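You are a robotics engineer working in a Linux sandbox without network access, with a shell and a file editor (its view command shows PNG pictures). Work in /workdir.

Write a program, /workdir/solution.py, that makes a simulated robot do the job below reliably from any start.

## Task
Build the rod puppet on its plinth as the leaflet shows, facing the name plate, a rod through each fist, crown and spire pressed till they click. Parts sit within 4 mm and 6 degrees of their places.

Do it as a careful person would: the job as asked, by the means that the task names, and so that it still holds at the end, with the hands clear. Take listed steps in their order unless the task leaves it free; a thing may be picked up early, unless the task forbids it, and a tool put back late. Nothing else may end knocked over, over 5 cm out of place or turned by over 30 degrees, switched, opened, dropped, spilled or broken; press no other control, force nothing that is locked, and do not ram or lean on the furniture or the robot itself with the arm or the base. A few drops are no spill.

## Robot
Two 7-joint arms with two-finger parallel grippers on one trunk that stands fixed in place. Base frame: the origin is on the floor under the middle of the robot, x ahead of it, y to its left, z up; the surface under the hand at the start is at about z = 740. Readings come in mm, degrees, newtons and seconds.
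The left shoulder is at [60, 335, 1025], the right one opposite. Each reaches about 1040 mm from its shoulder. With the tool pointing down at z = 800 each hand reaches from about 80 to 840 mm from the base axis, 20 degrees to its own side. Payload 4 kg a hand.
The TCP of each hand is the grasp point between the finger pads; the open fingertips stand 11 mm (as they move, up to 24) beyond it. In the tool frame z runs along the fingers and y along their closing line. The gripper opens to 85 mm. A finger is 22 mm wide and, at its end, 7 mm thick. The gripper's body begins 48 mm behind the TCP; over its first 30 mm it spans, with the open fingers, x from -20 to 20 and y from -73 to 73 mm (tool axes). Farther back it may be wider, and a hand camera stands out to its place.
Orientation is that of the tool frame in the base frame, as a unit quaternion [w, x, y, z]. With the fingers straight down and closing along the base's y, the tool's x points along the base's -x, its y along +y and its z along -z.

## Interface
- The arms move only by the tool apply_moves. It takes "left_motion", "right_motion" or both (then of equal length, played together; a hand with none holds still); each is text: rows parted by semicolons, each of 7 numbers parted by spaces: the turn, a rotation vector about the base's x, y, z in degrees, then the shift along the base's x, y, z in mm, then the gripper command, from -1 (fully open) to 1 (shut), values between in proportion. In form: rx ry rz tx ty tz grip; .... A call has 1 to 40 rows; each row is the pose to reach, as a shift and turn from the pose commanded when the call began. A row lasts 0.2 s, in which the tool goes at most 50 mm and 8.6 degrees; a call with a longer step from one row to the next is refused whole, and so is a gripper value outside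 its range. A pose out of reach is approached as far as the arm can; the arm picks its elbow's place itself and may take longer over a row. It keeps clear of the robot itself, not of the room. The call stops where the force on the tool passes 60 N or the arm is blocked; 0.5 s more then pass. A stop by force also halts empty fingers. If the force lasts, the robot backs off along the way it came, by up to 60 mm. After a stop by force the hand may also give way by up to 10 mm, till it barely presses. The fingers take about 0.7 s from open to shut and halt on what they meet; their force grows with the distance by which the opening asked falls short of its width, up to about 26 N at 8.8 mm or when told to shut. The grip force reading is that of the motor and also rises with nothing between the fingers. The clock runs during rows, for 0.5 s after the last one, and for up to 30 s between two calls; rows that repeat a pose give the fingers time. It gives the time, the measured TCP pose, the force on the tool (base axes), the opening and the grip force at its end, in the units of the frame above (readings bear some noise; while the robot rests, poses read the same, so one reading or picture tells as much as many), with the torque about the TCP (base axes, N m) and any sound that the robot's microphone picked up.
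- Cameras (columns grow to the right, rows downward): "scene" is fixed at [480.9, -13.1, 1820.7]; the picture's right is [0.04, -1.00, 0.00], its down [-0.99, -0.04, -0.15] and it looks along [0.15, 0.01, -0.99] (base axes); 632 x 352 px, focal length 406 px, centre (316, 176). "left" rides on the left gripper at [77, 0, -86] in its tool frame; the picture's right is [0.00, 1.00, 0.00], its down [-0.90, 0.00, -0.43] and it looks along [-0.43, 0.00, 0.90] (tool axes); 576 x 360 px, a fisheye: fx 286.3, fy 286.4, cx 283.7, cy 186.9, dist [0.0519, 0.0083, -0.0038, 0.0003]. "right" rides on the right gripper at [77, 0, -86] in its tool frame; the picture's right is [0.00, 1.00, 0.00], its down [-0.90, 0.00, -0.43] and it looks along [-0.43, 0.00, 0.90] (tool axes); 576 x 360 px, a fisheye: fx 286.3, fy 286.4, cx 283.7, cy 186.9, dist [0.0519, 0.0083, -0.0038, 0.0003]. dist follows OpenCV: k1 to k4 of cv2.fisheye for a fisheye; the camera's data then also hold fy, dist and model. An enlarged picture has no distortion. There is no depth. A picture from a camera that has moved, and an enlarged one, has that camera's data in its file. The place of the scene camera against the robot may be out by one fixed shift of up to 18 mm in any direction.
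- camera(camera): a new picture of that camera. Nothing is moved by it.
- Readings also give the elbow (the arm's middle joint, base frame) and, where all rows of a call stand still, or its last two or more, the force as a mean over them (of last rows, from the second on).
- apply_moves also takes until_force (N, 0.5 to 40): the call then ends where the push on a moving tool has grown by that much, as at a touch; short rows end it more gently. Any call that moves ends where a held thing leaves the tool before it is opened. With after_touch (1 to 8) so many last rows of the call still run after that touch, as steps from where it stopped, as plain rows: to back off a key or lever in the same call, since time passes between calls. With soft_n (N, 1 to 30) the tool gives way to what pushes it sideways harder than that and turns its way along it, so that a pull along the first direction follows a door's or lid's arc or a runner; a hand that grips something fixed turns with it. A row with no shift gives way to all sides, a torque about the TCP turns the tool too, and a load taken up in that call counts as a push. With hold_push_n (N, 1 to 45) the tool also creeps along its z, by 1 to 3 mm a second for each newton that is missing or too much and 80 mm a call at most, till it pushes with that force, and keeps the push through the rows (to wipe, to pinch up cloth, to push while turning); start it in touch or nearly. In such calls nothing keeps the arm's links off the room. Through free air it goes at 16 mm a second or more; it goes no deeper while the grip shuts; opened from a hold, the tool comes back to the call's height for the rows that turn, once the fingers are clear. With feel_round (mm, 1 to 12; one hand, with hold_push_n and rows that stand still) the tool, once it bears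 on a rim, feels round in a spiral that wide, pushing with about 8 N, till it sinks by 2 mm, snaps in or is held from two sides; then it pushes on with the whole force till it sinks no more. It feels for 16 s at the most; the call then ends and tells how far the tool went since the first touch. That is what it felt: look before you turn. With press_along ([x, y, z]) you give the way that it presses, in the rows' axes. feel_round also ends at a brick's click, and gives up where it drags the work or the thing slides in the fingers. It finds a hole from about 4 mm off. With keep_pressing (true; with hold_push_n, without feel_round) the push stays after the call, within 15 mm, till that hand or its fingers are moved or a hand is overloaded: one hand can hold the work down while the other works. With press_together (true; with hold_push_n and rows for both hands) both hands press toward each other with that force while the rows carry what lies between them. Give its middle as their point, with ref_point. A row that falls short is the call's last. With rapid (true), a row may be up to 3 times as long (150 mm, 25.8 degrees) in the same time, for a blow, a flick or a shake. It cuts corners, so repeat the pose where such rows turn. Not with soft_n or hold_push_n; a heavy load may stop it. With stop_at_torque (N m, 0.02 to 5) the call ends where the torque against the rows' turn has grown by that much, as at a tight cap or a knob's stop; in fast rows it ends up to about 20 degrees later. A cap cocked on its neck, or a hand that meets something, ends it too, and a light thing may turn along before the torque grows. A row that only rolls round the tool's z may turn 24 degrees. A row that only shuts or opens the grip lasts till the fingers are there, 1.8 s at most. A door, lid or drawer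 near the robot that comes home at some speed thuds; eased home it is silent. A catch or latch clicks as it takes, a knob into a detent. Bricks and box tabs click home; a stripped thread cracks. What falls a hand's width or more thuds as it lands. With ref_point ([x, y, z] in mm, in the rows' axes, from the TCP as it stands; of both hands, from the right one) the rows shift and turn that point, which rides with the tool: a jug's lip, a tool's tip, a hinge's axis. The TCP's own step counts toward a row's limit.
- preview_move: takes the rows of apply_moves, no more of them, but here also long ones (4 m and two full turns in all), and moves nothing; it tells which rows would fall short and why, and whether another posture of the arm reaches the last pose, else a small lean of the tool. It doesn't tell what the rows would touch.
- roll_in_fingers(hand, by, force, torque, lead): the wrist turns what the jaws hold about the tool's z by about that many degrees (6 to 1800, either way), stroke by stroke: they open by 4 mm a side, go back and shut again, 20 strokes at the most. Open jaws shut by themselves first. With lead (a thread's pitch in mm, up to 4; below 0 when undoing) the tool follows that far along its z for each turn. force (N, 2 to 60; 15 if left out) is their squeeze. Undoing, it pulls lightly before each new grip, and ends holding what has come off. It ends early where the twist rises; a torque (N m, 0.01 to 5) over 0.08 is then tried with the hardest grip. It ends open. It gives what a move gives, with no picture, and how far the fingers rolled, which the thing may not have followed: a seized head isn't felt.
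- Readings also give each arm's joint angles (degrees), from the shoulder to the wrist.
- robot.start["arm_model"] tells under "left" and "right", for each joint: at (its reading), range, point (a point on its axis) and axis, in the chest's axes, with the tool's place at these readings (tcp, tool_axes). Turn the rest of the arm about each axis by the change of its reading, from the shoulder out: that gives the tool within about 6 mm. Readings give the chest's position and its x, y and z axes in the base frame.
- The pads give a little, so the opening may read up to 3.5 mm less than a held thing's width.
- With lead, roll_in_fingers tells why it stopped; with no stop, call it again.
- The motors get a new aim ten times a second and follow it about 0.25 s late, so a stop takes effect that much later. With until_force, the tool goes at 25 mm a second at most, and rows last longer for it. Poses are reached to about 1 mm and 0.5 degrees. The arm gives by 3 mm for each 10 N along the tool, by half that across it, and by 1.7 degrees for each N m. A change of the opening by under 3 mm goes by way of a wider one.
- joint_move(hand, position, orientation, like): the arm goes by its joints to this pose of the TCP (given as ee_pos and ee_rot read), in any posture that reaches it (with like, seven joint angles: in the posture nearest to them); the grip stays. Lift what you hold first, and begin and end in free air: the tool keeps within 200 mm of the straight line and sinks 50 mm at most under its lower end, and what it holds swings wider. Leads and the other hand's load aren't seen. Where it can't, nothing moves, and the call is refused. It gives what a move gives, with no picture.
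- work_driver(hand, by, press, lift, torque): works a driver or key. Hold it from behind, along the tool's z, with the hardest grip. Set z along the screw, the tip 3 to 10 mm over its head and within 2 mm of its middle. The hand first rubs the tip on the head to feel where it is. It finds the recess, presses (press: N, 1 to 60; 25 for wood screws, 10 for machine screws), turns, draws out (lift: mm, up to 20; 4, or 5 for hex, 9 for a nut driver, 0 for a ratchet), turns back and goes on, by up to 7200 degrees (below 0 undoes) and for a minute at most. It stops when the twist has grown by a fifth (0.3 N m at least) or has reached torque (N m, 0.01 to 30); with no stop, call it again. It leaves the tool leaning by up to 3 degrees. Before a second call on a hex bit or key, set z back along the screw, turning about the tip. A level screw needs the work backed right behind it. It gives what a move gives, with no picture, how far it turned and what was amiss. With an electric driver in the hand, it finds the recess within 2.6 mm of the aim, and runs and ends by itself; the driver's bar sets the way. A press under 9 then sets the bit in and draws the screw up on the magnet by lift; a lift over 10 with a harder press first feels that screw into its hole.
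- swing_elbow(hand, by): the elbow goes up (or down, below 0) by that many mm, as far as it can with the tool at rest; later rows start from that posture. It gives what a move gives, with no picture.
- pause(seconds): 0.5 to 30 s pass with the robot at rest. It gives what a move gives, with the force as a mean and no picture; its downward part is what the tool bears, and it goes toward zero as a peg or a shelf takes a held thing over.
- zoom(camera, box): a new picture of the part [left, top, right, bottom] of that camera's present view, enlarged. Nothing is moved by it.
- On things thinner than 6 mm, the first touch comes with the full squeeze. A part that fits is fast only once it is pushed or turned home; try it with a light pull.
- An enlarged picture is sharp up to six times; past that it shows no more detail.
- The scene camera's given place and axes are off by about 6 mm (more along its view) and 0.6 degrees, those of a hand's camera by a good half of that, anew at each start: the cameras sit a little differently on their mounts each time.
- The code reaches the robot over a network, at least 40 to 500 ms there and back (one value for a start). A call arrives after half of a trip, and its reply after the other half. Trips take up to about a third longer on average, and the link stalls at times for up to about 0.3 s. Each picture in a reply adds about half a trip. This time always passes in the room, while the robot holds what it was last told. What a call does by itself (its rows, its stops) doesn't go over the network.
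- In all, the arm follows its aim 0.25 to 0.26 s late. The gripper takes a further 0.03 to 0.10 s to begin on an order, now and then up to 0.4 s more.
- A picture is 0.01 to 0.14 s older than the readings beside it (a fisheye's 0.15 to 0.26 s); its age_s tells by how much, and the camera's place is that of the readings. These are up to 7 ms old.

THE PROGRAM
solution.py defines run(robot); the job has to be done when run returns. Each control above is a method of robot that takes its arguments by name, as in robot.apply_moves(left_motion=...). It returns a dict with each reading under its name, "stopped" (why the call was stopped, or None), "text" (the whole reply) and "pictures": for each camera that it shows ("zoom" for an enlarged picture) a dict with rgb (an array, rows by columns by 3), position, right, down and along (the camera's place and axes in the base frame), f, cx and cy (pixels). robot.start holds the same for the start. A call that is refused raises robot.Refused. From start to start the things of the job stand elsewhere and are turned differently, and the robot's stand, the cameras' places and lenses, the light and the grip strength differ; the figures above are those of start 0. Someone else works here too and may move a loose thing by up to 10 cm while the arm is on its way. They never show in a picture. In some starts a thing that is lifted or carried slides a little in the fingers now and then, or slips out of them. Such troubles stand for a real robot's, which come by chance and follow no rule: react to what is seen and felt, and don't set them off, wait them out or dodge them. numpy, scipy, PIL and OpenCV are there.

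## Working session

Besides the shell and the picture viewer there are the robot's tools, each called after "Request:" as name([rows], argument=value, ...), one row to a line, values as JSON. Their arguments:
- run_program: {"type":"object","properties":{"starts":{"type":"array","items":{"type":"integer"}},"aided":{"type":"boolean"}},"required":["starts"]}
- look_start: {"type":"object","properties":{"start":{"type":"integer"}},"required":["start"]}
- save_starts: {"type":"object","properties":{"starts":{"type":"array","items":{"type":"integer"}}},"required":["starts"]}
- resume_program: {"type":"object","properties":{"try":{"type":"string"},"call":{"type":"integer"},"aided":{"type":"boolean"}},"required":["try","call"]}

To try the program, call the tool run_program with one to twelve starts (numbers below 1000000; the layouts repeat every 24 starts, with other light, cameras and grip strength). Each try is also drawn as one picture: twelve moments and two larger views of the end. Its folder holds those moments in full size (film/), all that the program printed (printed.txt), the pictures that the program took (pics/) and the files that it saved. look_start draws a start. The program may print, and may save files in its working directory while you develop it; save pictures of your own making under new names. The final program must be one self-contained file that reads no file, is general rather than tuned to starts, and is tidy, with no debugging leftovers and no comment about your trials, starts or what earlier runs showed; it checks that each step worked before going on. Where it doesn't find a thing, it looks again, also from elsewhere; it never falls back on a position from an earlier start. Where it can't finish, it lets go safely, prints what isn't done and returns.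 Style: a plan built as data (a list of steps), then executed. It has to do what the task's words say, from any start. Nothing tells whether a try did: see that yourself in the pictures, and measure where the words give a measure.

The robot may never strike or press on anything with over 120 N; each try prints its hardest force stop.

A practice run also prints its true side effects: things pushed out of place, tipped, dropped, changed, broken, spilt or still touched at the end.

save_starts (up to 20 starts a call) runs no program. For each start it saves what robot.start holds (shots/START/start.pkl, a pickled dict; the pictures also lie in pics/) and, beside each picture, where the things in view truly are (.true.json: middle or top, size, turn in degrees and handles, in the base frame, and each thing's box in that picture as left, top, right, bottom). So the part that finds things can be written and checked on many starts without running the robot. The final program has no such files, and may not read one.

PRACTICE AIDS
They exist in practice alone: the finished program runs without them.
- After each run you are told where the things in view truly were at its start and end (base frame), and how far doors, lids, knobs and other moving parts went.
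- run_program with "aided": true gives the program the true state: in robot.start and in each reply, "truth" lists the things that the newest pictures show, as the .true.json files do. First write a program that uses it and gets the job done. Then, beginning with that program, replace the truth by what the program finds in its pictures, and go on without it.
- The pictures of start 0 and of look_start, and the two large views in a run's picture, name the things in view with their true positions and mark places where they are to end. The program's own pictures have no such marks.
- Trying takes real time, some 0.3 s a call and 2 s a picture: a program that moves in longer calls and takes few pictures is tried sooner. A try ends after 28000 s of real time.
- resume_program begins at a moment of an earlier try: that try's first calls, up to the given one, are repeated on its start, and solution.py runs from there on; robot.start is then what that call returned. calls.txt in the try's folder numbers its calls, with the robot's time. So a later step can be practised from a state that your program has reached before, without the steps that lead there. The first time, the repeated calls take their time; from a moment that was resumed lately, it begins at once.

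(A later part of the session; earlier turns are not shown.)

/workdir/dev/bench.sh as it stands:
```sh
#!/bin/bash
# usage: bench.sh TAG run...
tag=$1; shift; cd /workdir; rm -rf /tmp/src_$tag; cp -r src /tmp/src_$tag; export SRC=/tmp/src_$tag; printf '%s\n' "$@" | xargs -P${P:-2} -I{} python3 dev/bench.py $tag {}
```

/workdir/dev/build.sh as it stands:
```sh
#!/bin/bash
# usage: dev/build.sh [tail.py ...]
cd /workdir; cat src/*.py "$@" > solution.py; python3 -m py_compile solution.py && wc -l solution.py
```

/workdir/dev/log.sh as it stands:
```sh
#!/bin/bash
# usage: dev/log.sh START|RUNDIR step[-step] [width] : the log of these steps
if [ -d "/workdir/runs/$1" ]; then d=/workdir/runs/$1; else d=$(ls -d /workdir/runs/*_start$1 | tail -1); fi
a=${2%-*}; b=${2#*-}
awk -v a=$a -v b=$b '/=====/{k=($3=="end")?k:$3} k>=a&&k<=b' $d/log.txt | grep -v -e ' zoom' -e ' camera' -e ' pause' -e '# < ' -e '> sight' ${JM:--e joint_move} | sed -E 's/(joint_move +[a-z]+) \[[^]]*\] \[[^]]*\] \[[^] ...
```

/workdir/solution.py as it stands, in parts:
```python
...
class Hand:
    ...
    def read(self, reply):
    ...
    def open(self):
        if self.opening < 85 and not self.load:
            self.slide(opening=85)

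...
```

```bash
cd /workdir; cat dev/bench.py; python3 dev/bsum.py p1.5 x | tail -12; sed -n 150,411p src/40_vision.py
```

```text
# refits recorded looks with a load, keeping the hold from look to look.  usage: bench.py TAG RUN...
from t38 import *
import lib
def rel(d,x):
    near=[t for t in d['truth'] if globals().get(NAMES.get(t['name'],'')) is x.shape];t=min(near,key=lambda t:norm(x.centre-t['centre']))
    return x.centre-t['centre'],abs(angle(x.pose[:3,2],Z)-t['tilt']),0 if x.shape.round or t['tilt']>20 else abs(wrap(np.degrees(np.arctan2(x.pose[1,0],x.pose[0,0]))-t['yaw']))
def wrap(a): return (a+180)%360-180
def run_bench(run,only=None,seek=True):
    L=open(f'runs/{run}/log.txt').read();rows=[];hold=None;last=0
    for n in range(1,len(glob.glob(f'runs/{run}/looks/*'))+1):
        if only and n not in only: continue
        d=pickle.load(open(f'runs/{run}/looks/{n:03}.pkl','rb'))
        if 'loads' not in d or not any(x in d['spreads'] for x in d['loads'].values()): continue
        b,V,d=look_scene(run,n);sc=b.scene;h=next(h for h in b.hands if h.load and h.load.name in d['spreads']);part=h.load
        at=L.index(f'look {n}:');seg=L[last:at];last=at
        if hold is not None and '> grip' not in seg: h.hold=hold;part.pose=h.tool@hold
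        else: h.measured=None
        names=list(d['spreads']);sp={b.bodies[k]:r for k,r in d['spreads'].items()};mate=b.bodies[names[1]] if len(names)>1 else None
        scale=norm(sp[part][3:],2)/norm(in_hand(h)[3:],2);t=time.time();T=part.pose
        if mate: sp={part:sp[part],**b.anchors(mate,min(scale,1))}
        finds=[];weigh=Evidence.weigh
        def spy(s,body,poses,*a):
            f=weigh(s,body,poses,*a)
            if f.pose is not None:
                e,ti,ya=rel(d,Body('',body.shape,f.pose));finds.append(dict(q=f.quality,m=f.match,c=f.colour,e=e,a=max(ti,ya),way=norm(place(f.pose-T,body.shape.landmarks),axis=1).mean(),spans=h.spans(body.shape,f.pose)))
            return f
        Evidence.weigh=spy;e0=rel(d,part)
        if scale>.9 and seek: sc.seek_load(h,V)
        Evidence.weigh=weigh
        slid=part.pose is not T
        if len(names)>1: sp[part]=in_hand(h,min(scale,1))
        f=sc.locate(sp,V);hold=h.hold
        def err(poses):
            keep=[x.pose for x in sp]
            for x in (part,mate or part): x.pose=poses(x)
            e,ti,ya=rel(d,part);e=e-(rel(d,mate)[0] if mate else 0)
            for x,T in zip(sp,keep): x.pose=T
            return e,max(ti,ya)
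        new,old=err(lambda x:x.pose),err(lambda x:d['after'][x.name])
        om=[float(re.search(rf'look {n}: {x.name} m=(\S+)',L).group(1)) if re.search(rf'look {n}: {x.name} m=',L) else 1 for x in(part,mate or part)]
        rows.append(dict(run=run,n=n,name=part.name,mate=mate and mate.name,new=new,old=old,m=[f[part].match,f[mate or part].match],om=om,slid=slid,finds=finds,e0=e0,t=time.time()-t))
        if only: print(n,part.name,np.round(rows[-1]['m'],2),om,new,old,'SLID'*slid,f'{time.time()-t:.1f}s')
    return rows
if __name__=='__main__':
    if len(sys.argv)>3: run_bench(sys.argv[2],[int(a) for a in sys.argv[3].split(',')] if ',' in sys.argv[3] else range(*[int(a) for a in sys.argv[3].split('-')]))
    else:
        os.makedirs(f'/tmp/bench/{sys.argv[1]}',exist_ok=True);pickle.dump(run_bench(sys.argv[2]),open(f'/tmp/bench/{sys.argv[1]}/{sys.argv[2]}.pkl','wb'))
p1.5 new 200 xy med 0.72 >2: 8 >3: 3 | z med 0.40 >2: 4 | ang>3: 3 >6: 2 | match [0.805, 0.832] <.55: [3 1] <.65: [8 6] slid 8 t 3.5
start136 7 skirt | centre rod [0.89, 0.97] [0.5 0.5 3.1] 1 old [0.9, 0.97] [0.  0.3 3.2] 1 
start140 26 collar | centre rod [0.77, 0.75] [-0.1 -2.9  0.5] 1 old [0.77, 0.78] [ 0.5 -1.3 -0.6] 1 
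start140 71 crown | head [0.72, 0.74] [-1.4  2.7  2.6] 0 old [0.75, 0.74] [-0.  -0.5  1.2] 0 
start157 16 torso | centre rod [0.8, 0.96] [ 0.6 -3.   2. ] 1 old [0.8, 0.96] [ 0.1 -3.5  2.2] 0 
start161 8 skirt | centre rod [0.88, 0.87] [-0.4  0.6  2.5] 1 old [0.87, 0.84] [-0.2  0.3  4.6] 1 
start161 24 wing | None [0.81, 0.81] [ 0.8 -2.3 -0.5] 7 old [0.8, 0.8] [ 2.  -1.5 -1. ] 8 
start161 51 right upper arm | None [0.52, 0.52] [-0.2 -0.8  0.9] 3 old [0.48, 0.48] [-0.7 -1.5  2.5] 0 
start161 70 left hand rod | left forearm [0.9, 0.8] [ 2.4 -2.6 -1.3] 0 old [0.87, 0.81] [ 4.5 -4.2 -2. ] 0 
start161 85 head | centre rod [0.52, 0.7] [-1.4  1.  -0.7] 8 old [0.51, 0.69] [-1.   1.5 -0.5] 11 
start161 86 head | centre rod [0.55, 0.68] [ 0.4 -0.3 -0.1] 6 old [0.51, 0.68] [-1.4  1.3 -0.7] 11 
start161 87 head | centre rod [0.56, 0.63] [-0.9 -0.   0.4] 3 old [0.45, 0.62] [-0.6  0.6 -0.8] 10 
    """The image's values at the nearest pixels; 0 outside."""
    flat = np.clip(pixels, -9, 2000).astype(np.float32).reshape(-1, pixels.shape[-2], 2)
    return np.concatenate([cv2.remap(image, flat[i:i + 30000], None, cv2.INTER_NEAREST)
                           for i in range(0, len(flat), 30000)]).reshape(pixels.shape[:-1])


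def hidden(points, eye, bodies, screens, graze=0.1):
    """Which of the points a body or a sphere (x, y, z, radius) hides from the eye."""
    rays, length = unit(eye - points), norm(eye - points, axis=1)
    covered = np.zeros(len(points), bool)
    if len(screens):
        centres = screens[:, :3] - eye
        along = -rays @ centres.T
        covered = np.any((np.sum(centres ** 2, 1) - along ** 2 < screens[:, 3] ** 2)
                         & (along > 0) & (along < length[:, None] + 0.5 * screens[:, 3]), 1)
    for body in bodies:
        centre, reach = body.centre - eye, body.shape.radius + graze
        along = length + rays @ centre
        live = np.flatnonzero(~covered & (along > -reach) & (centre @ centre - (rays @ centre) ** 2 < reach ** 2))
        gone = np.maximum(along[live] - reach, 0)
        while len(live):
            free = body.distance(points[live] + gone[:, None] * rays[live])
            hit = free < graze
            covered[live[hit]] = True
            gone = gone + np.maximum(free, 0.7 * body.shape.cell)
            on = ~hit & (gone < np.minimum(along[live] + reach, length[live]))
            live, gone = live[on], gone[on]
    return covered


def outline(body, view, bodies, count=350):
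    """Points on the edges of a body that show in a view, their outward normals across the line of
    sight, their colours, and the length of edge that each stands for."""
    middle, run, n1, n2, line, colour = body.shape.edges
    sight = unit(place(inv(body.pose), view.eye) - middle)
    a, b = np.einsum("ij,ij->i", n1, sight), np.einsum("ij,ij->i", n2, sight)
    rim = a * b < 0
    pick = np.flatnonzero(rim | line & (np.minimum(a, b) > 0.02))
    pick = pick[view.holds(view.project(place(body.pose, middle[pick])), 4)]
    if len(pick) < 5:
        return (), (), (), 0
    length = np.cumsum(norm(np.cross(run[pick], sight[pick]), axis=1))
    pick = pick[np.unique(np.searchsorted(length, (np.arange(count) + 0.5) * length[-1] / count))]
    outward = unit(n1[pick] + n2[pick])
    across = unit(np.cross(run[pick], sight[pick]))
    across *= np.where(np.sum(across * outward, 1) < 0, -1, 1)[:, None]
    off = np.where(rim[pick, None], across, outward + 0.5 * sight[pick]) * 1.5 * body.shape.cell
    seen = pick[keep := ~hidden(place(body.pose, middle[pick] + off), view.eye, bodies, view.screens)]
    return (place(body.pose, middle[seen]), across[keep] @ body.pose[:3, :3].T,
            np.where(rim[seen], colour[seen], 0), length[-1] / len(pick))


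GAMMA = 1.8
LIGHT = (np.arange(256, dtype=np.float32) / 255) ** GAMMA


def smooth(rows, width):
    return cv2.GaussianBlur(rows, (2 * math.ceil(2.5 * width) + 1, 1), width, borderType=cv2.BORDER_REPLICATE)


class Probe:
    """The edge strengths of a picture along short lines across a body's outline."""
    SAMPLES = 81

    def __init__(self, body, view, bodies, reach):
        self.points, self.normals, colours, self.piece = outline(body, view, bodies)
        if not len(self.points):
            return
        self.pixels, self.rim = view.project(self.points), colours > 0
        self.across = view.project(self.points + self.normals) - self.pixels
        run = unit(view.project(self.points + np.cross(self.normals, unit(view.eye - self.points))) - self.pixels)
        pixel = 1 / np.median(norm(self.across, axis=1))
        self.blur = max(0.15, 0.8 * pixel)
        self.offsets = np.linspace(-1, 1, self.SAMPLES) * (max(reach, 4 * self.blur) + 3 * self.blur)
        self.step = self.offsets[1] - self.offsets[0]
        lines = self.pixels[:, None] + self.offsets[:, None] * self.across[:, None]
        light = sum(LIGHT[cv2.remap(view.rgb, (lines + k * run[:, None]).astype(np.float32), None, cv2.INTER_LINEAR,
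                                    borderMode=cv2.BORDER_REPLICATE)] for k in (-2.2, -0.7, 0.7, 2.2)) / 4
        width = max(1.2 * pixel / self.step, 0.8)
        slope = np.gradient(smooth(light, width), axis=1) * 2.5 * math.hypot(width, 0.9 * pixel / self.step)
        r, g, b = np.moveaxis(slope / (GAMMA * (smooth(light, 4 * width) + 0.05)), -1, 0)
        self.slope = np.sqrt(((r + g + b) / 3) ** 2 + 0.45 * ((r - g) ** 2 + (g - b) ** 2 + (b - r) ** 2))
        self.strength = self.slope / (self.slope + 0.12)
        own = (sample(view.colours, lines) & colours[:, None] > 0).astype(np.float32)
        span = max(1, round(1.5 * self.blur / self.step))
        own = np.pad(ndimage.uniform_filter1d(own, 2 * span + 1, axis=1), ((0, 0), (2 * span, 2 * span)), "edge")
        within, without = own[:, :self.SAMPLES], own[:, -self.SAMPLES:]
        self.fitting = np.where(colours[:, None] > 0, 0.25 + 0.75 * within * (1 - 0.5 * without), 0.7)

    def levers(self, about):
        """How far each point moves along its normal for a shift (mm) and a turn (degrees)."""
        return np.c_[self.normals, np.radians(np.cross(self.points - about, self.normals))]

    def peaks(self, width):
        """For each line the offset and strength of the likeliest edge."""
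        s = self.slope
        is_peak = (s[:, 1:-1] >= s[:, :-2]) & (s[:, 1:-1] > s[:, 2:])
        merit = is_peak * (self.strength * self.fitting)[:, 1:-1] / (1 + (self.offsets[1:-1] / width) ** 2)
        rows, k = np.arange(len(s)), merit.argmax(1) + 1
        a, b, c = s[rows, k - 1], s[rows, k], s[rows, k + 1]
        offset = self.offsets[k] + self.step * np.clip((a - c) / (2 * np.minimum(a - 2 * b + c, -1e-9)), -1, 1)
        trust = np.clip((b - 0.025) / 0.1, 0, 1) * np.minimum(1.6 * self.fitting[rows, k], 1)
        return offset, trust * is_peak[rows, k - 1]


@dataclass
class Fit:
    """How well a fitted body matches the pictures: the share of its outline that lies on edges, the
    length of outline in sight, and the information on its shift and turn about its centre.  'errors'
    are its rows of a square root of the covariance of all that was fitted together."""
    match: float
    length: float
    information: np.ndarray
    errors: np.ndarray
    centre: np.ndarray

    def errors_at(self, point):
        return self.errors[:3] + lever(point - self.centre) @ self.errors[3:]


def lever(arm):
    """The matrix that tells how a small turn moves the end of an arm."""
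    return np.radians(np.cross(np.eye(3), arm)).T


def nudged(T, change, about):
    return shifted(turned(T, change[3:], about), change[:3])


def nudge(movers, change, about):
    for mover in movers:
        mover.pose = nudged(mover.pose, change, about)


def spread(shift, turn, axes=np.eye(3), arm=np.zeros(3)):
    """A square root of the covariance of a shift and a turn whose deviations lie along these axes,
    for a centre that lies at the end of an arm from the pivot."""
    return np.block([[axes * shift, lever(arm) @ axes * turn], [np.zeros((3, 3)), axes * turn]])


def coarse_fit(bodies, views, everything, root, rng):
    """The shift and turn within a spread by which the bodies' outlines gather the most edge, and how much."""
    first = bodies[0]
    reach = 2.5 * (norm(root[:3], 2) + 0.012 * first.shape.radius * norm(root[3:], 2))
    reach = float(np.clip(reach, 2, 6 + 6 * first.shape.cell))
    probes = [p for body in bodies for view in views if len((p := Probe(body, view, everything, reach)).points)]
    if not probes:
        return np.zeros(6), 0.0
    levers = np.vstack([p.levers(first.centre) / p.step for p in probes]) @ root
    strength = np.vstack([p.strength * p.fitting for p in probes])
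    strength -= strength.mean(1, keepdims=True)
    strength[:, [0, -1]] = 0
    rows = np.arange(len(levers))[::max(1, len(levers) // 300)]
    tries = rng.normal(size=(1500, 6)) * rng.uniform(0.1, 1.2, (1500, 1))
    for blur, jitter in ((4, 0.35), (3, 0.2), (2, 0.1), (1, 0.05), (0.7, 0)):
        columns = np.clip(tries @ levers[rows].T + Probe.SAMPLES / 2, 0, Probe.SAMPLES - 1).astype(int)
        soft = smooth(ndimage.maximum_filter1d(strength[rows], int(blur + 1), axis=1), blur)
        score = soft[np.arange(len(rows)), columns].mean(1) - max(0.002, 0.8 / len(levers)) * np.sum(tries ** 2, 1)
        best = tries[np.argsort(-score)[:25]]
        tries = np.vstack([best, np.repeat(best, 30, 0) + jitter * rng.normal(size=(750, 6))])
    return root @ best[0], score.max()


class Station:
    """The views that a camera took from one place, and the load that was in its hand."""

    def __init__(self, views, bodies):
        load = views[0].camera.hand.load
        self.views, self.loads = views, [b for b in bodies if load and b.name == load.name]
        self.group = self.views + self.loads

    @property
    def centre(self):
        return self.views[0].eye

    @classmethod
    def all_of(cls, views, bodies):
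        groups = {}
        for view in views:
            groups.setdefault(next((first for first in groups if norm(first.eye - view.eye) < 2), view), []).append(view)
        return [cls(group, bodies) for group in groups.values()]


def fit(spreads, views, others=(), play=PLAY):
    """Fits the poses of bodies, each within its spread, to the edges in the views; a rider's spread is its play
    on its carrier.  Every camera may be out of place by about the play, together with its hand's load, and every
    outline may be swollen by about the blur.  If a load is among the bodies, all end as seen from its hand."""
    bodies, rng = list(spreads), np.random.default_rng(0)
    members = list(dict.fromkeys(member for body in bodies for member in body.group))
    everything = [*members, *(b for b in others if b not in members)]
    stations, starts = Station.all_of(views, bodies), [view.pose for view in views]
    roots = {**spreads, **{station: spread(play, 0.14 * play) for station in stations}}
    own = dict(zip(roots, np.eye(6 * len(roots)).reshape(len(roots), 6, -1)))
    holders = {load: station for station in stations for load in station.loads}
    carriers = {**{rider: body for body in bodies for rider in body.riders}, **holders}
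    drift = np.zeros(6 * len(roots))

    def move(mover, change):
        nudge(mover.group, change, mover.centre)
        drift[:] += change @ own[mover]

    def motion(body):
        """How a body moves with all the unknowns."""
        carrier = carriers.get(body)
        return own[body] + (spread(1, 1, arm=body.centre - carrier.centre) @ motion(carrier) if carrier else 0)

    for share, mover in itertools.product((1, 0.35), roots):
        if mover in spreads:
            move(mover, coarse_fit(mover.group, views, everything, roots[mover] * share, rng)[0])
        elif play > PLAY and len(stations) > 1:
            move(mover, -coarse_fit(members, mover.views, everything, spread(play * share, 0), rng)[0])
    prior = sum(own[mover].T @ np.linalg.inv(root @ root.T) @ own[mover] for mover, root in roots.items())
    for width in (1.0, 0.6, 0.4, 0.3):
        H, g, tally = prior.copy(), -prior @ drift, {body: np.zeros(2) for body in bodies}
        for body, station in itertools.product(bodies, stations):
            for member, view in itertools.product([body, *(b for b in body.riders if b not in spreads)], station.views):
                probe = Probe(member, view, everything, 3 * width)
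                if len(probe.points):
                    tolerance = max(width, 1.5 * probe.blur)
                    offset, trust = probe.peaks(tolerance)
                    J = probe.levers(body.centre) @ motion(body) - probe.levers(station.centre) @ own[station]
                    weight = trust / (1 + (offset / tolerance) ** 2) ** 2 * probe.piece / 6 / probe.blur ** 2
                    swell, firmness = weight * probe.rim, weight @ probe.rim + probe.blur ** -2
                    H += J.T @ (J * weight[:, None]) - np.outer(swell @ J, swell @ J) / firmness
                    g += J.T @ (offset * weight) - (swell @ J) * (swell @ offset) / firmness
                    tally[body] += probe.piece * np.array([trust @ (abs(offset) < 0.3 + 1.5 * probe.blur), len(trust)])
        for mover, change in zip(roots, np.linalg.solve(H, g).reshape(-1, 6)):
            move(mover, change)
    for station in holders.values():
        back = starts[views.index(station.views[0])] @ inv(station.views[0].pose)
        for member in members:
            member.pose = back @ member.pose
    for view, start in zip(views, starts):
        view.pose = start
    errors = np.linalg.cholesky(np.linalg.inv(H))
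    return {body: Fit(on_edges / max(length, 1e-9), length, own[body] @ H @ own[body].T, motion(body) @ errors, body.centre)
            for body, (on_edges, length) in tally.items()}


def calibrate(body, sightings):
    """Sets the cameras' corrections and the pose of a level body so that they agree best with
    sightings, each a view and the pose and fit that the body had in that view alone."""
    cameras = list(dict.fromkeys(view.camera for view, _, _ in sightings))
    sigmas = np.r_[100, 100, 1.5, 0.1, 0.1, 30, np.tile(np.repeat([4, 0.5], 3), len(cameras))]
    prior = np.r_[0, 0, TABLE_Z - body.shape.low[2] - body.pose[2, 3], swing(body.pose[:3, 2], Z), np.concatenate(
        [np.r_[-c.correction[:3, 3], -rotvec(c.correction[:3, :3])] for c in cameras])]
    rows = []
    for view, seen, found in sightings:
        J, R, sight = np.zeros((6, len(sigmas))), view.pose[:3, :3], body.centre - view.eye
        k = 6 + 6 * cameras.index(view.camera)
        J[:, :6], J[:, k:k + 6] = np.eye(6), -spread(1, 1, R, sight)
        miss = np.r_[place(seen, body.shape.centre) - body.centre, rotvec(seen[:3, :3] @ body.pose[:3, :3].T)]
        bias = spread(norm(sight) * np.array([5e-4, 5e-4, 3e-3]), [0.4, 0.4, 0.06], axes_from(sight, R[:, 1]))
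        rows.append((J, miss, np.linalg.inv(np.linalg.inv(found.information) + bias @ bias.T)))
    change, trust = None, np.ones(len(rows))
    for _ in range(6):
        H = np.diag(sigmas ** -2.0) + sum(t * J.T @ W @ J for t, (J, _, W) in zip(trust, rows))
        change = np.linalg.solve(H, prior / sigmas ** 2 + sum(t * J.T @ W @ miss for t, (J, miss, W) in zip(trust, rows)))
        trust = np.array([1 / (1 + (J @ change - miss) @ W @ (J @ change - miss) / 12) for J, miss, W in rows])
    body.pose = nudged(body.pose, change[:6], body.centre)
    for camera, own in zip(cameras, change[6:].reshape(-1, 6)):
        camera.correction = camera.correction @ pose(own[:3], rot(own[3:]))
```

```bash
cd /workdir; pkill -f bench.sh; pkill xargs; pkill -f bench.py; dev/build.sh dev/tail.py; python3 -c "import ast;ast.parse(open('solution.py').read())"; cat dev/dev.json; df -h /workdir | tail -1
```

```text
2904 solution.py
{"attempts":7}
/dev/vda        252G  8.9G   73G  11% /
```

Request:
run_program(starts=[170,171,174,176,185,188,191], aided=true)

```text
start 170: the program ran to its end; ended at 1953 s after 1036 calls; force stops 0; side effects: none; picture: runs/029_start170/film.png
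truly, at the start (base frame, mm): puppet plinth middle [712.0, -63.0, 755.0], turned -108.0 degrees; centre rod middle [864.0, 149.0, 872.0], turned -98.0 degrees; carved skirt middle [549.0, 151.0, 787.0], turned -64.0 degrees; carved belt middle [629.0, 78.0, 747.0], turned 94.0 degrees; painted torso middle [814.0, 302.0, 790.0], turned -98.0 degrees; gilt back wing middle [884.0, 298.0, 799.0], turned -98.0 degrees; gilt collar middle [679.0, 393.0, 746.0], turned 24.0 degrees; white-faced head middle [786.0, 200.0, 793.0], turned -98.0 degrees; upper arm middle [691.0, -384.0, 795.0], turned -97.0 degrees; forearm middle [636.0, -231.0, 776.0], turned -97.0 degrees; hand rod middle [727.0, -242.0, 860.0], turned -97.0 degrees; upper arm middle [612.0, -373.0, 795.0], turned -97.0 degrees; forearm middle [629.0, -290.0, 776.0], turned -97.0 degrees; hand rod middle [719.0, -307.0, 860.0], turned -97.0 degrees; gilt crown middle [551.0, -154.0, 760.0], turned 132.0 degrees; crown spire middle [481.0, -245.0, 756.0], turned -55.0 degrees
truly, at the end (base frame, mm): puppet plinth middle [712.0, -63.0, 755.0], turned -108.0 degrees; centre rod middle [726.0, -67.0, 857.0], turned -118.0 degrees; carved skirt middle [725.0, -67.0, 817.0], turned -106.0 degrees; carved belt middle [726.0, -67.0, 872.0], turned 58.0 degrees; painted torso middle [736.0, -70.0, 909.0], turned -108.0 degrees; gilt back wing middle [755.0, -75.0, 958.0], turned -108.0 degrees; gilt collar middle [726.0, -66.0, 944.0], turned 75.0 degrees; white-faced head middle [723.0, -65.0, 983.0], turned -106.0 degrees; upper arm middle [711.0, -114.0, 915.0], turned -108.0 degrees; forearm middle [677.0, -125.0, 898.0], turned -108.0 degrees; hand rod middle [701.0, 16.0, 849.0], turned -63.0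 degrees; upper arm middle [742.0, -19.0, 915.0], turned 72.0 degrees; forearm middle [721.0, 10.0, 897.0], turned -108.0 degrees; hand rod middle [657.0, -118.0, 848.0], turned -64.0 degrees; gilt crown middle [727.0, -66.0, 1025.0], turned 177.0 degrees; crown spire middle [727.0, -66.0, 1052.0], turned -158.0 degrees
collar: the collar slipped out of the fingers
The puppet is built.

start 171: the program ran to its end; ended at 1971 s after 1019 calls; force stops 0; side effects: none; picture: runs/029_start171/film.png
truly, at the start (base frame, mm): puppet plinth middle [694.0, -38.0, 755.0], turned -75.0 degrees; centre rod middle [830.0, 120.0, 872.0], turned -106.0 degrees; carved skirt middle [568.0, 133.0, 787.0], turned 25.0 degrees; carved belt middle [592.0, 284.0, 747.0], turned -115.0 degrees; painted torso middle [802.0, 278.0, 790.0], turned -106.0 degrees; gilt back wing middle [870.0, 265.0, 799.0], turned -106.0 degrees; gilt collar middle [524.0, 208.0, 746.0], turned 48.0 degrees; white-faced head middle [760.0, 181.0, 793.0], turned -106.0 degrees; upper arm middle [730.0, -460.0, 766.0], turned 45.0 degrees; forearm middle [666.0, -272.0, 776.0], turned -91.0 degrees; hand rod middle [757.0, -274.0, 860.0], turned -91.0 degrees; upper arm middle [649.0, -424.0, 792.0], turned -126.0 degrees; forearm middle [665.0, -332.0, 776.0], turned -91.0 degrees; hand rod middle [756.0, -339.0, 860.0], turned -91.0 degrees; gilt crown middle [478.0, -7.0, 760.0], turned -38.0 degrees; crown spire middle [542.0, -458.0, 756.0], turned -62.0 degrees
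truly, at the end (base frame, mm): puppet plinth middle [694.0, -38.0, 755.0], turned -75.0 degrees; centre rod middle [708.0, -34.0, 857.0], turned -104.0 degrees; carved skirt middle [708.0, -34.0, 817.0], turned 2.0 degrees; carved belt middle [708.0, -35.0, 872.0], turned -132.0 degrees; painted torso middle [718.0, -31.0, 909.0], turned -75.0 degrees; gilt back wing middle [736.0, -26.0, 958.0], turned -75.0 degrees; gilt collar middle [708.0, -34.0, 944.0], turned -34.0 degrees; white-faced head middle [705.0, -35.0, 983.0], turned -71.0 degrees; upper arm middle [695.0, 14.0, 915.0], turned 105.0 degrees; forearm middle [699.0, -110.0, 897.0], turned -75.0 degrees; hand rod middle [679.0, -117.0, 848.0], turned -75.0 degrees; upper arm middle [721.0, -82.0, 915.0], turned -75.0 degrees; forearm middle [662.0, 27.0, 897.0], turned -75.0 degrees; hand rod middle [641.0, 21.0, 848.0], turned -60.0 degrees; gilt crown middle [709.0, -34.0, 1025.0], turned -20.0 degrees; crown spire middle [709.0, -34.0, 1052.0], turned 87.0 degrees
The puppet is built.

start 174: the program ran to its end; ended at 1666 s after 892 calls; force stops 0; side effects: none; picture: runs/029_start174/film.png
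truly, at the start (base frame, mm): puppet plinth middle [702.0, -56.0, 755.0], turned -94.0 degrees; centre rod middle [870.0, 165.0, 872.0], turned -74.0 degrees; carved skirt middle [541.0, 67.0, 787.0], turned -9.0 degrees; carved belt middle [518.0, 185.0, 747.0], turned 131.0 degrees; painted torso middle [763.0, 285.0, 790.0], turned -74.0 degrees; gilt back wing middle [828.0, 309.0, 799.0], turned -74.0 degrees; gilt collar middle [580.0, 265.0, 746.0], turned 139.0 degrees; white-faced head middle [778.0, 180.0, 793.0], turned -74.0 degrees; upper arm middle [695.0, -427.0, 795.0], turned -98.0 degrees; forearm middle [641.0, -274.0, 776.0], turned -98.0 degrees; hand rod middle [732.0, -286.0, 860.0], turned -98.0 degrees; upper arm middle [632.0, -417.0, 768.0], turned 139.0 degrees; forearm middle [633.0, -333.0, 776.0], turned -98.0 degrees; hand rod middle [723.0, -351.0, 860.0], turned -98.0 degrees; gilt crown middle [495.0, -186.0, 760.0], turned 133.0 degrees; crown spire middle [464.0, -224.0, 756.0], turned -153.0 degrees
truly, at the end (base frame, mm): puppet plinth middle [702.0, -56.0, 755.0], turned -94.0 degrees; centre rod middle [715.0, -57.0, 857.0], turned -83.0 degrees; carved skirt middle [716.0, -56.0, 817.0], turned -33.0 degrees; carved belt middle [715.0, -57.0, 872.0], turned 86.0 degrees; painted torso middle [726.0, -58.0, 909.0], turned -94.0 degrees; gilt back wing middle [745.0, -59.0, 958.0], turned -94.0 degrees; gilt collar middle [715.0, -57.0, 944.0], turned 26.0 degrees; white-faced head middle [711.0, -57.0, 983.0], turned -92.0 degrees; upper arm middle [712.0, -107.0, 915.0], turned -94.0 degrees; forearm middle [682.0, -126.0, 898.0], turned -94.0 degrees; hand rod middle [661.0, -125.0, 848.0], turned -80.0 degrees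; upper arm middle [718.0, -7.0, 915.0], turned 86.0 degrees; forearm middle [691.0, 16.0, 897.0], turned -94.0 degrees; hand rod middle [669.0, 17.0, 848.0], turned -68.0 degrees; gilt crown middle [715.0, -57.0, 1025.0], turned -172.0 degrees; crown spire middle [715.0, -57.0, 1052.0], turned 150.0 degrees
The puppet is built.

start 176: the program ran to its end; ended at 2026 s after 991 calls; force stops 0; side effects: none; picture: runs/029_start176/film.png
truly, at the start (base frame, mm): puppet plinth middle [702.0, -53.0, 755.0], turned -99.0 degrees; centre rod middle [813.0, 137.0, 872.0], turned -97.0 degrees; carved skirt middle [570.0, 100.0, 787.0], turned -107.0 degrees; carved belt middle [652.0, 403.0, 747.0], turned 148.0 degrees; painted torso middle [762.0, 289.0, 790.0], turned -97.0 degrees; gilt back wing middle [831.0, 286.0, 799.0], turned -97.0 degrees; gilt collar middle [618.0, 306.0, 746.0], turned 91.0 degrees; white-faced head middle [735.0, 186.0, 793.0], turned -97.0 degrees; upper arm middle [649.0, -444.0, 795.0], turned -122.0 degrees; forearm middle [664.0, -282.0, 776.0], turned -122.0 degrees; hand rod middle [741.0, -331.0, 860.0], turned -122.0 degrees; upper arm middle [581.0, -401.0, 795.0], turned -122.0 degrees; forearm middle [631.0, -333.0, 776.0], turned -122.0 degrees; hand rod middle [706.0, -386.0, 860.0], turned -122.0 degrees; gilt crown middle [504.0, -153.0, 760.0], turned -76.0 degrees; crown spire middle [481.0, -333.0, 756.0], turned 87.0 degrees
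truly, at the end (base frame, mm): puppet plinth middle [702.0, -53.0, 755.0], turned -99.0 degrees; centre rod middle [715.0, -55.0, 857.0], turned -88.0 degrees; carved skirt middle [715.0, -55.0, 817.0], turned -141.0 degrees; carved belt middle [715.0, -55.0, 872.0], turned 75.0 degrees; painted torso middle [726.0, -57.0, 909.0], turned -100.0 degrees; gilt back wing middle [745.0, -60.0, 958.0], turned -99.0 degrees; gilt collar middle [715.0, -56.0, 944.0], turned -9.0 degrees; white-faced head middle [711.0, -55.0, 983.0], turned -99.0 degrees; upper arm middle [724.0, -7.0, 915.0], turned 80.0 degrees; forearm middle [699.0, 19.0, 898.0], turned -100.0 degrees; hand rod middle [654.0, -117.0, 848.0], turned -99.0 degrees; upper arm middle [707.0, -105.0, 915.0], turned -100.0 degrees; forearm middle [676.0, -121.0, 897.0], turned -100.0 degrees; hand rod middle [678.0, 23.0, 848.0], turned -115.0 degrees; gilt crown middle [715.0, -55.0, 1025.0], turned -26.0 degrees; crown spire middle [715.0, -55.0, 1052.0], turned 78.0 degrees
left forearm: the fingers have no room at the left forearm
The puppet is built.

start 185: the program ran to its end; ended at 2187 s after 1119 calls; force stops 0; side effects: none; picture: runs/029_start185/film.png
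truly, at the start (base frame, mm): puppet plinth middle [665.0, -60.0, 755.0], turned 64.0 degrees; centre rod middle [818.0, 166.0, 872.0], turned -74.0 degrees; carved skirt middle [537.0, 52.0, 787.0], turned -137.0 degrees; carved belt middle [607.0, 101.0, 747.0], turned 103.0 degrees; painted torso middle [712.0, 286.0, 790.0], turned -74.0 degrees; gilt back wing middle [777.0, 311.0, 799.0], turned -74.0 degrees; gilt collar middle [581.0, 178.0, 746.0], turned 136.0 degrees; white-faced head middle [727.0, 181.0, 793.0], turned -74.0 degrees; upper arm middle [725.0, -407.0, 768.0], turned -31.0 degrees; forearm middle [658.0, -311.0, 776.0], turned -90.0 degrees; hand rod middle [750.0, -310.0, 860.0], turned -90.0 degrees; upper arm middle [730.0, -469.0, 768.0], turned 148.0 degrees; forearm middle [633.0, -369.0, 766.0], turned -146.0 degrees; hand rod middle [750.0, -375.0, 860.0], turned -90.0 degrees; gilt crown middle [484.0, -283.0, 760.0], turned 75.0 degrees; crown spire middle [539.0, -160.0, 756.0], turned -123.0 degrees
truly, at the end (base frame, mm): puppet plinth middle [665.0, -60.0, 755.0], turned 64.0 degrees; centre rod middle [652.0, -54.0, 857.0], turned -105.0 degrees; carved skirt middle [653.0, -54.0, 817.0], turned -163.0 degrees; carved belt middle [652.0, -54.0, 872.0], turned 89.0 degrees; painted torso middle [643.0, -49.0, 909.0], turned 63.0 degrees; gilt back wing middle [626.0, -40.0, 958.0], turned 62.0 degrees; gilt collar middle [653.0, -54.0, 944.0], turned -117.0 degrees; white-faced head middle [655.0, -56.0, 983.0], turned 65.0 degrees; upper arm middle [675.0, -10.0, 915.0], turned 63.0 degrees; forearm middle [645.0, -130.0, 897.0], turned 63.0 degrees; hand rod middle [729.0, -14.0, 848.0], turned -71.0 degrees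; upper arm middle [629.0, -98.0, 915.0], turned -117.0 degrees; forearm middle [710.0, -4.0, 898.0], turned 63.0 degrees; hand rod middle [664.0, -140.0, 848.0], turned -71.0 degrees; gilt crown middle [652.0, -54.0, 1025.0], turned 42.0 degrees; crown spire middle [652.0, -54.0, 1052.0], turned -44.0 degrees
The puppet is built.

start 188: the program ran to its end; ended at 1354 s after 808 calls; force stops 0; side effects: none; picture: runs/029_start188/film.png
truly, at the start (base frame, mm): puppet plinth middle [709.0, -65.0, 755.0], turned -98.0 degrees; centre rod middle [887.0, 165.0, 872.0], turned -73.0 degrees; carved skirt middle [580.0, 104.0, 787.0], turned -146.0 degrees; carved belt middle [549.0, 9.0, 747.0], turned -168.0 degrees; painted torso middle [779.0, 284.0, 790.0], turned -73.0 degrees; gilt back wing middle [844.0, 309.0, 799.0], turned -73.0 degrees; gilt collar middle [525.0, 160.0, 746.0], turned -60.0 degrees; white-faced head middle [795.0, 179.0, 793.0], turned -73.0 degrees; upper arm middle [729.0, -416.0, 795.0], turned -91.0 degrees; forearm middle [657.0, -270.0, 776.0], turned -91.0 degrees; hand rod middle [748.0, -271.0, 860.0], turned -91.0 degrees; upper arm middle [565.0, -433.0, 748.0], turned -36.0 degrees; forearm middle [656.0, -330.0, 776.0], turned -91.0 degrees; hand rod middle [747.0, -336.0, 860.0], turned -91.0 degrees; gilt crown middle [475.0, -212.0, 760.0], turned 148.0 degrees; crown spire middle [513.0, -148.0, 756.0], turned 43.0 degrees
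truly, at the end (base frame, mm): puppet plinth middle [709.0, -65.0, 755.0], turned -98.0 degrees; centre rod middle [649.0, 173.0, 745.0], turned -136.0 degrees; carved skirt middle [580.0, 104.0, 787.0], turned -146.0 degrees; carved belt middle [549.0, 9.0, 747.0], turned -168.0 degrees; painted torso middle [779.0, 284.0, 790.0], turned -73.0 degrees; gilt back wing middle [844.0, 309.0, 799.0], turned -73.0 degrees; gilt collar middle [525.0, 160.0, 746.0], turned -60.0 degrees; white-faced head middle [795.0, 179.0, 793.0], turned -73.0 degrees; upper arm middle [729.0, -416.0, 795.0], turned -91.0 degrees; forearm middle [657.0, -270.0, 776.0], turned -91.0 degrees; hand rod middle [748.0, -271.0, 860.0], turned -91.0 degrees; upper arm middle [565.0, -433.0, 748.0], turned -36.0 degrees; forearm middle [656.0, -330.0, 776.0], turned -91.0 degrees; hand rod middle [747.0, -336.0, 860.0], turned -91.0 degrees; gilt crown middle [475.0, -212.0, 760.0], turned 148.0 degrees; crown spire middle [513.0, -148.0, 756.0], turned 43.0 degrees
centre rod: the centre rod doesn't go into the plinth
centre rod: the centre rod doesn't go into the plinth
centre rod: the centre rod doesn't go into the plinth
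centre rod: the centre rod doesn't go into the plinth
centre rod: the centre rod doesn't go into the plinth
centre rod: the centre rod doesn't go into the plinth
centre rod: the centre rod doesn't go into the plinth
Stopped, as the centre rod couldn't be fitted.
Not done: centre rod, skirt, belt, torso, wing, collar, left upper arm, right upper arm, left forearm, right forearm, left hand rod, right hand rod, head, crown, spire

start 191: the program ran to its end; ended at 1816 s after 915 calls; force stops 0; side effects: none; picture: runs/029_start191/film.png
truly, at the start (base frame, mm): puppet plinth middle [702.0, -53.0, 755.0], turned -99.0 degrees; centre rod middle [845.0, 115.0, 872.0], turned -77.0 degrees; carved skirt middle [688.0, 388.0, 787.0], turned 127.0 degrees; carved belt middle [622.0, 337.0, 747.0], turned -72.0 degrees; painted torso middle [745.0, 240.0, 790.0], turned -77.0 degrees; gilt back wing middle [811.0, 261.0, 799.0], turned -77.0 degrees; gilt collar middle [527.0, 101.0, 746.0], turned 28.0 degrees; white-faced head middle [754.0, 135.0, 793.0], turned -77.0 degrees; upper arm middle [684.0, -402.0, 795.0], turned -99.0 degrees; forearm middle [634.0, -247.0, 776.0], turned -99.0 degrees; hand rod middle [724.0, -262.0, 860.0], turned -99.0 degrees; upper arm middle [605.0, -389.0, 795.0], turned -99.0 degrees; forearm middle [624.0, -307.0, 776.0], turned -99.0 degrees; hand rod middle [714.0, -326.0, 860.0], turned -99.0 degrees; gilt crown middle [485.0, -86.0, 760.0], turned 146.0 degrees; crown spire middle [469.0, -191.0, 756.0], turned -80.0 degrees
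truly, at the end (base frame, mm): puppet plinth middle [702.0, -53.0, 755.0], turned -99.0 degrees; centre rod middle [715.0, -56.0, 857.0], turned -68.0 degrees; carved skirt middle [715.0, -55.0, 817.0], turned 75.0 degrees; carved belt middle [716.0, -55.0, 872.0], turned -152.0 degrees; painted torso middle [726.0, -57.0, 909.0], turned -100.0 degrees; gilt back wing middle [744.0, -60.0, 958.0], turned -101.0 degrees; gilt collar middle [715.0, -55.0, 944.0], turned -68.0 degrees; white-faced head middle [711.0, -55.0, 983.0], turned -98.0 degrees; upper arm middle [707.0, -105.0, 915.0], turned -100.0 degrees; forearm middle [675.0, -120.0, 897.0], turned -100.0 degrees; hand rod middle [677.0, 24.0, 848.0], turned -70.0 degrees; upper arm middle [724.0, -7.0, 915.0], turned 80.0 degrees; forearm middle [700.0, 19.0, 898.0], turned -100.0 degrees; hand rod middle [654.0, -119.0, 848.0], turned -25.0 degrees; gilt crown middle [715.0, -56.0, 1025.0], turned 45.0 degrees; crown spire middle [715.0, -56.0, 1052.0], turned 172.0 degrees
left forearm: the fingers have no room at the left forearm
The puppet is built.
```

```bash
cd /workdir; dev/log.sh 029_start188 0 200 | head -70
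```

```text
===== 0 centre rod call 0 sim 0 real 0 cpu 1 mem 90
> recover
surveyed; missing: []
> pickings centre rod
> watch right
look 1: centre rod m=1.00 L=665 d=[0.3 0 0.1] r=[-0 0 -0.1] E=[0.5 0.5 0.1] tilt 0/0
grasp at [1 -9 121] z=[-0.06 0.7 -0.71] y=[-1 -0.09 0 ] w=9.8; world z=[0.66 0.26 -0.71]
> grip left centre rod
99 259s mv L 6r 0 0 -0.1 16.7 6.6 -17.7 0.5 -> [853.2,151.8,909] [1,-1.2,-0.7] 19.7 
100 262s mv L 9r 0 0 0 21 8.4 -22.6 0.5 5 -> [873.7,159.8,887.6] [-0.1,0.8,-0.1] 19.7 
101 264s mv L 6r 0 0 0 5.1 2.2 -5.9 0.5 5 -> [878.9,162.2,880.9] [0.4,-0.4,-0.4] 19.7 
102 265s mv L 2r 0 0 0 0 0 0 1 -> [878.9,162.2,881] [-0.1,0.7,0.4] 9.9 
103 268s mv L 12r 0 0 0 0 0 65 1 -> [878.6,162,945.9] [0.2,0,-0.1] 9.9 
> fit_part centre rod left
> watch right
> enter centre rod left plinth
look 2: centre rod m=0.89 L=769 d=[0.2 0.4 -0.7] r=[-0.4 -0 0.4] E=[-0.1 0.5 -0.3] tilt 0/0
doubt 0.25
113 287s mv L 10r 0.4 0 0 0.1 -0.1 -25.6 1 4 -> [687.5,-67,902.7] [0,-0.5,-0.1] 9.9 
look 3: centre rod m=0.92 L=775 d=[0 0 0.1] r=[-0 0 0] E=[0 0.4 -0.8] tilt 0/0
doubt 0.20
119 292s mv L 5r 0.1 0.3 0 0 -0.1 -7.2 1 4 -> [687.7,-67.4,896.2] [0.2,-0.6,-0.1] 9.9 
120 293s mv L 5r 0 -0.5 0 -0.1 0.1 -3.3 1 4 -> [687.5,-66.7,892.5] [0,-1,0.7] 9.9 
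122 297s mv L 16r -0.3 -0.1 0.1 0 -0.3 -8 1 4 -> [687.1,-67.1,891.1] [0,-0.2,0.8] 9.9 TOUCH 9
124 299s mv L 4r 0.1 0.4 0.1 0 -0.2 4.3 1 -> [686.6,-66.5,894.6] [-0.8,-0.3,0.2] 9.9 
look 4: centre rod m=0.90 L=787 d=[0 0.2 -0.5] r=[-0.1 0.2 0.2] E=[0.1 0.2 -1.4] tilt 0/0
doubt 0.19
> watch right
look 5: centre rod m=0.87 L=1476 d=[-0.1 -0.1 0.2] r=[0.1 -0.1 -0.1] E=[0 0.1 -1.2] tilt 0/0
doubt 0.11
138 319s mv L 2r 0.1 -0.4 0 0.3 -0.5 0.8 1 4 -> [687.2,-67.3,896] [0.8,-0.2,-0.5] 9.9 
139 321s mv L 5r -0.3 0 0 0.1 0 -3.1 1 4 -> [687.3,-67.3,892.5] [0,0.4,-0.2] 9.9 
141 325s mv L 16r 0.2 0.3 0 0 0 -7.8 1 4 -> [687.2,-68,891] [0.7,-0.1,1.5] 9.9 TOUCH 11
143 327s mv L 4r 0.2 0.3 0 0 0 5.4 1 -> [687.3,-67.4,896.6] [-0.2,0.4,-0.4] 9.9 
look 6: centre rod m=0.85 L=674 d=[0.2 -0.2 0.6] r=[0.4 0.2 -0.6] E=[-0.1 0 0.2] tilt 1/1
doubt 0.14
149 335s mv L 2r -0.6 -0.3 0 -0.1 0.1 -0.5 1 4 -> [687.3,-67.3,896.8] [-0.1,-1,-0.1] 9.9 
150 336s mv L 5r 0.2 -0.3 0 1.4 0 -3.5 1 4 -> [688.2,-67.1,891.7] [0.4,-0.6,-0.8] 9.9 
152 340s mv L 15r -0.2 0.1 0 0.2 -0.1 -7.5 1 4 -> [688.4,-67.2,891] [1.2,0,0.3] 9.9 TOUCH 10
154 343s mv L 4r -0.2 0.1 0 0.2 -0.1 4.9 1 -> [688.2,-66.8,895.9] [0.7,0.7,-0.8] 9.9 
look 7: centre rod m=0.86 L=678 d=[-0.2 0.1 -0.4] r=[-0 0.1 0.3] E=[0.7 0.7 -1.2] tilt 0/0
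doubt 0.14
160 350s mv L 2r -0.1 0 0 -1 0.1 -0.2 1 4 -> [687.5,-67.5,895.7] [0.7,-0.3,0] 9.9 
161 351s mv L 5r -0.1 0 0 -1.5 0.3 -3 1 4 -> [686.2,-66.8,892.6] [0.2,1.1,0] 9.9 
163 356s mv L 16r 0.6 -0.1 0.1 -0.1 -0.1 -8 1 4 -> [685.7,-67.8,890.8] [0.2,0.1,0.8] 9.9 TOUCH 12
165 358s mv L 4r -0.1 0.1 -0.1 -0.1 -0.1 5 1 -> [685.8,-67.3,895.9] [0,1,0.5] 9.9 
look 8: centre rod m=0.85 L=679 d=[0.1 -0.1 0.1] r=[0.1 -0.1 -0.3] E=[0.4 -0 -0.4] tilt 0/0
doubt 0.14
171 365s mv L 2r -0.1 0.1 0 1.7 -0.1 0.3 1 4 -> [687.4,-67.2,896.2] [1,-0.2,-0.2] 9.9 
172 367s mv L 5r -0.1 0.1 0 0.1 1.4 -3.1 1 4 -> [687.1,-65.9,892.7] [0,0.1,-0.9] 9.9 
174 371s mv L 16r 0.2 -0.4 0.1 0.2 0.1 -7.8 1 4 -> [687.3,-66,891] [0.5,-0.9,0.4] 9.9 TOUCH 11
176 373s mv L 4r 0 0.1 0.1 0.2 0 5.1 1 -> [687.6,-65.9,895.6] [-0.3,0.5,-0.5] 9.9 
look 9: centre rod m=0.85 L=683 d=[-0.1 0.1 -0.1] r=[-0.1 0.1 0.2] E=[0 0.5 -0.4] tilt 0/0
doubt 0.14
182 381s mv L 2r 0 0 0 0 -1.2 -0.1 1 4 -> [687.9,-67,895.4] [0.3,0.8,0.3] 9.9 
183 382s mv L 5r 0 0 0 -0.2 -1.4 -2.8 1 4 -> [687.6,-68.4,892.8] [0.2,-0.8,-0.3] 9.9 
185 386s mv L 16r 0 0 0 0 0 -8 1 4 -> [687.5,-68.7,891] [0.5,-0.1,1.3] 9.9 TOUCH 12
187 389s mv L 4r 0 0 0 0 0 5.3 1 -> [687.3,-68.7,896.2] [0.2,-0.1,-1.1] 9.9 
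!! enter Trouble the centre rod doesn't go into the plinth
188 391s mv L 8r 0 0 0 0 0 32.2 1 10 -> [687.7,-68.6,928.4] [0.1,1,-0.5] 9.9 
> recover
> fit_part centre rod left
> watch right
> enter centre rod left plinth
look 10: centre rod m=0.91 L=829 d=[0.2 -0.1 0 ] r=[0.1 -0.1 -0.3] E=[0.5 0.4 -1 ] tilt 0/0
doubt 0.20
198 408s mv L 10r -0.2 0 0 -0.5 -0.3 -26.4 1 4 -> [686.7,-65.1,902.2] [-0.7,-0.7,0.1] 9.9 
look 11: centre rod m=0.92 L=830 d=[0.1 0.1 -0.1] r=[-0.1 0.1 0.2] E=[0.3 0.1 -0.3] tilt 0/0
doubt 0.17
204 412s mv L 5r -0.1 0 0 0 0.1 -6.8 1 4 -> [687,-64.5,896.8] [0.2,0.6,0] 9.9 
```

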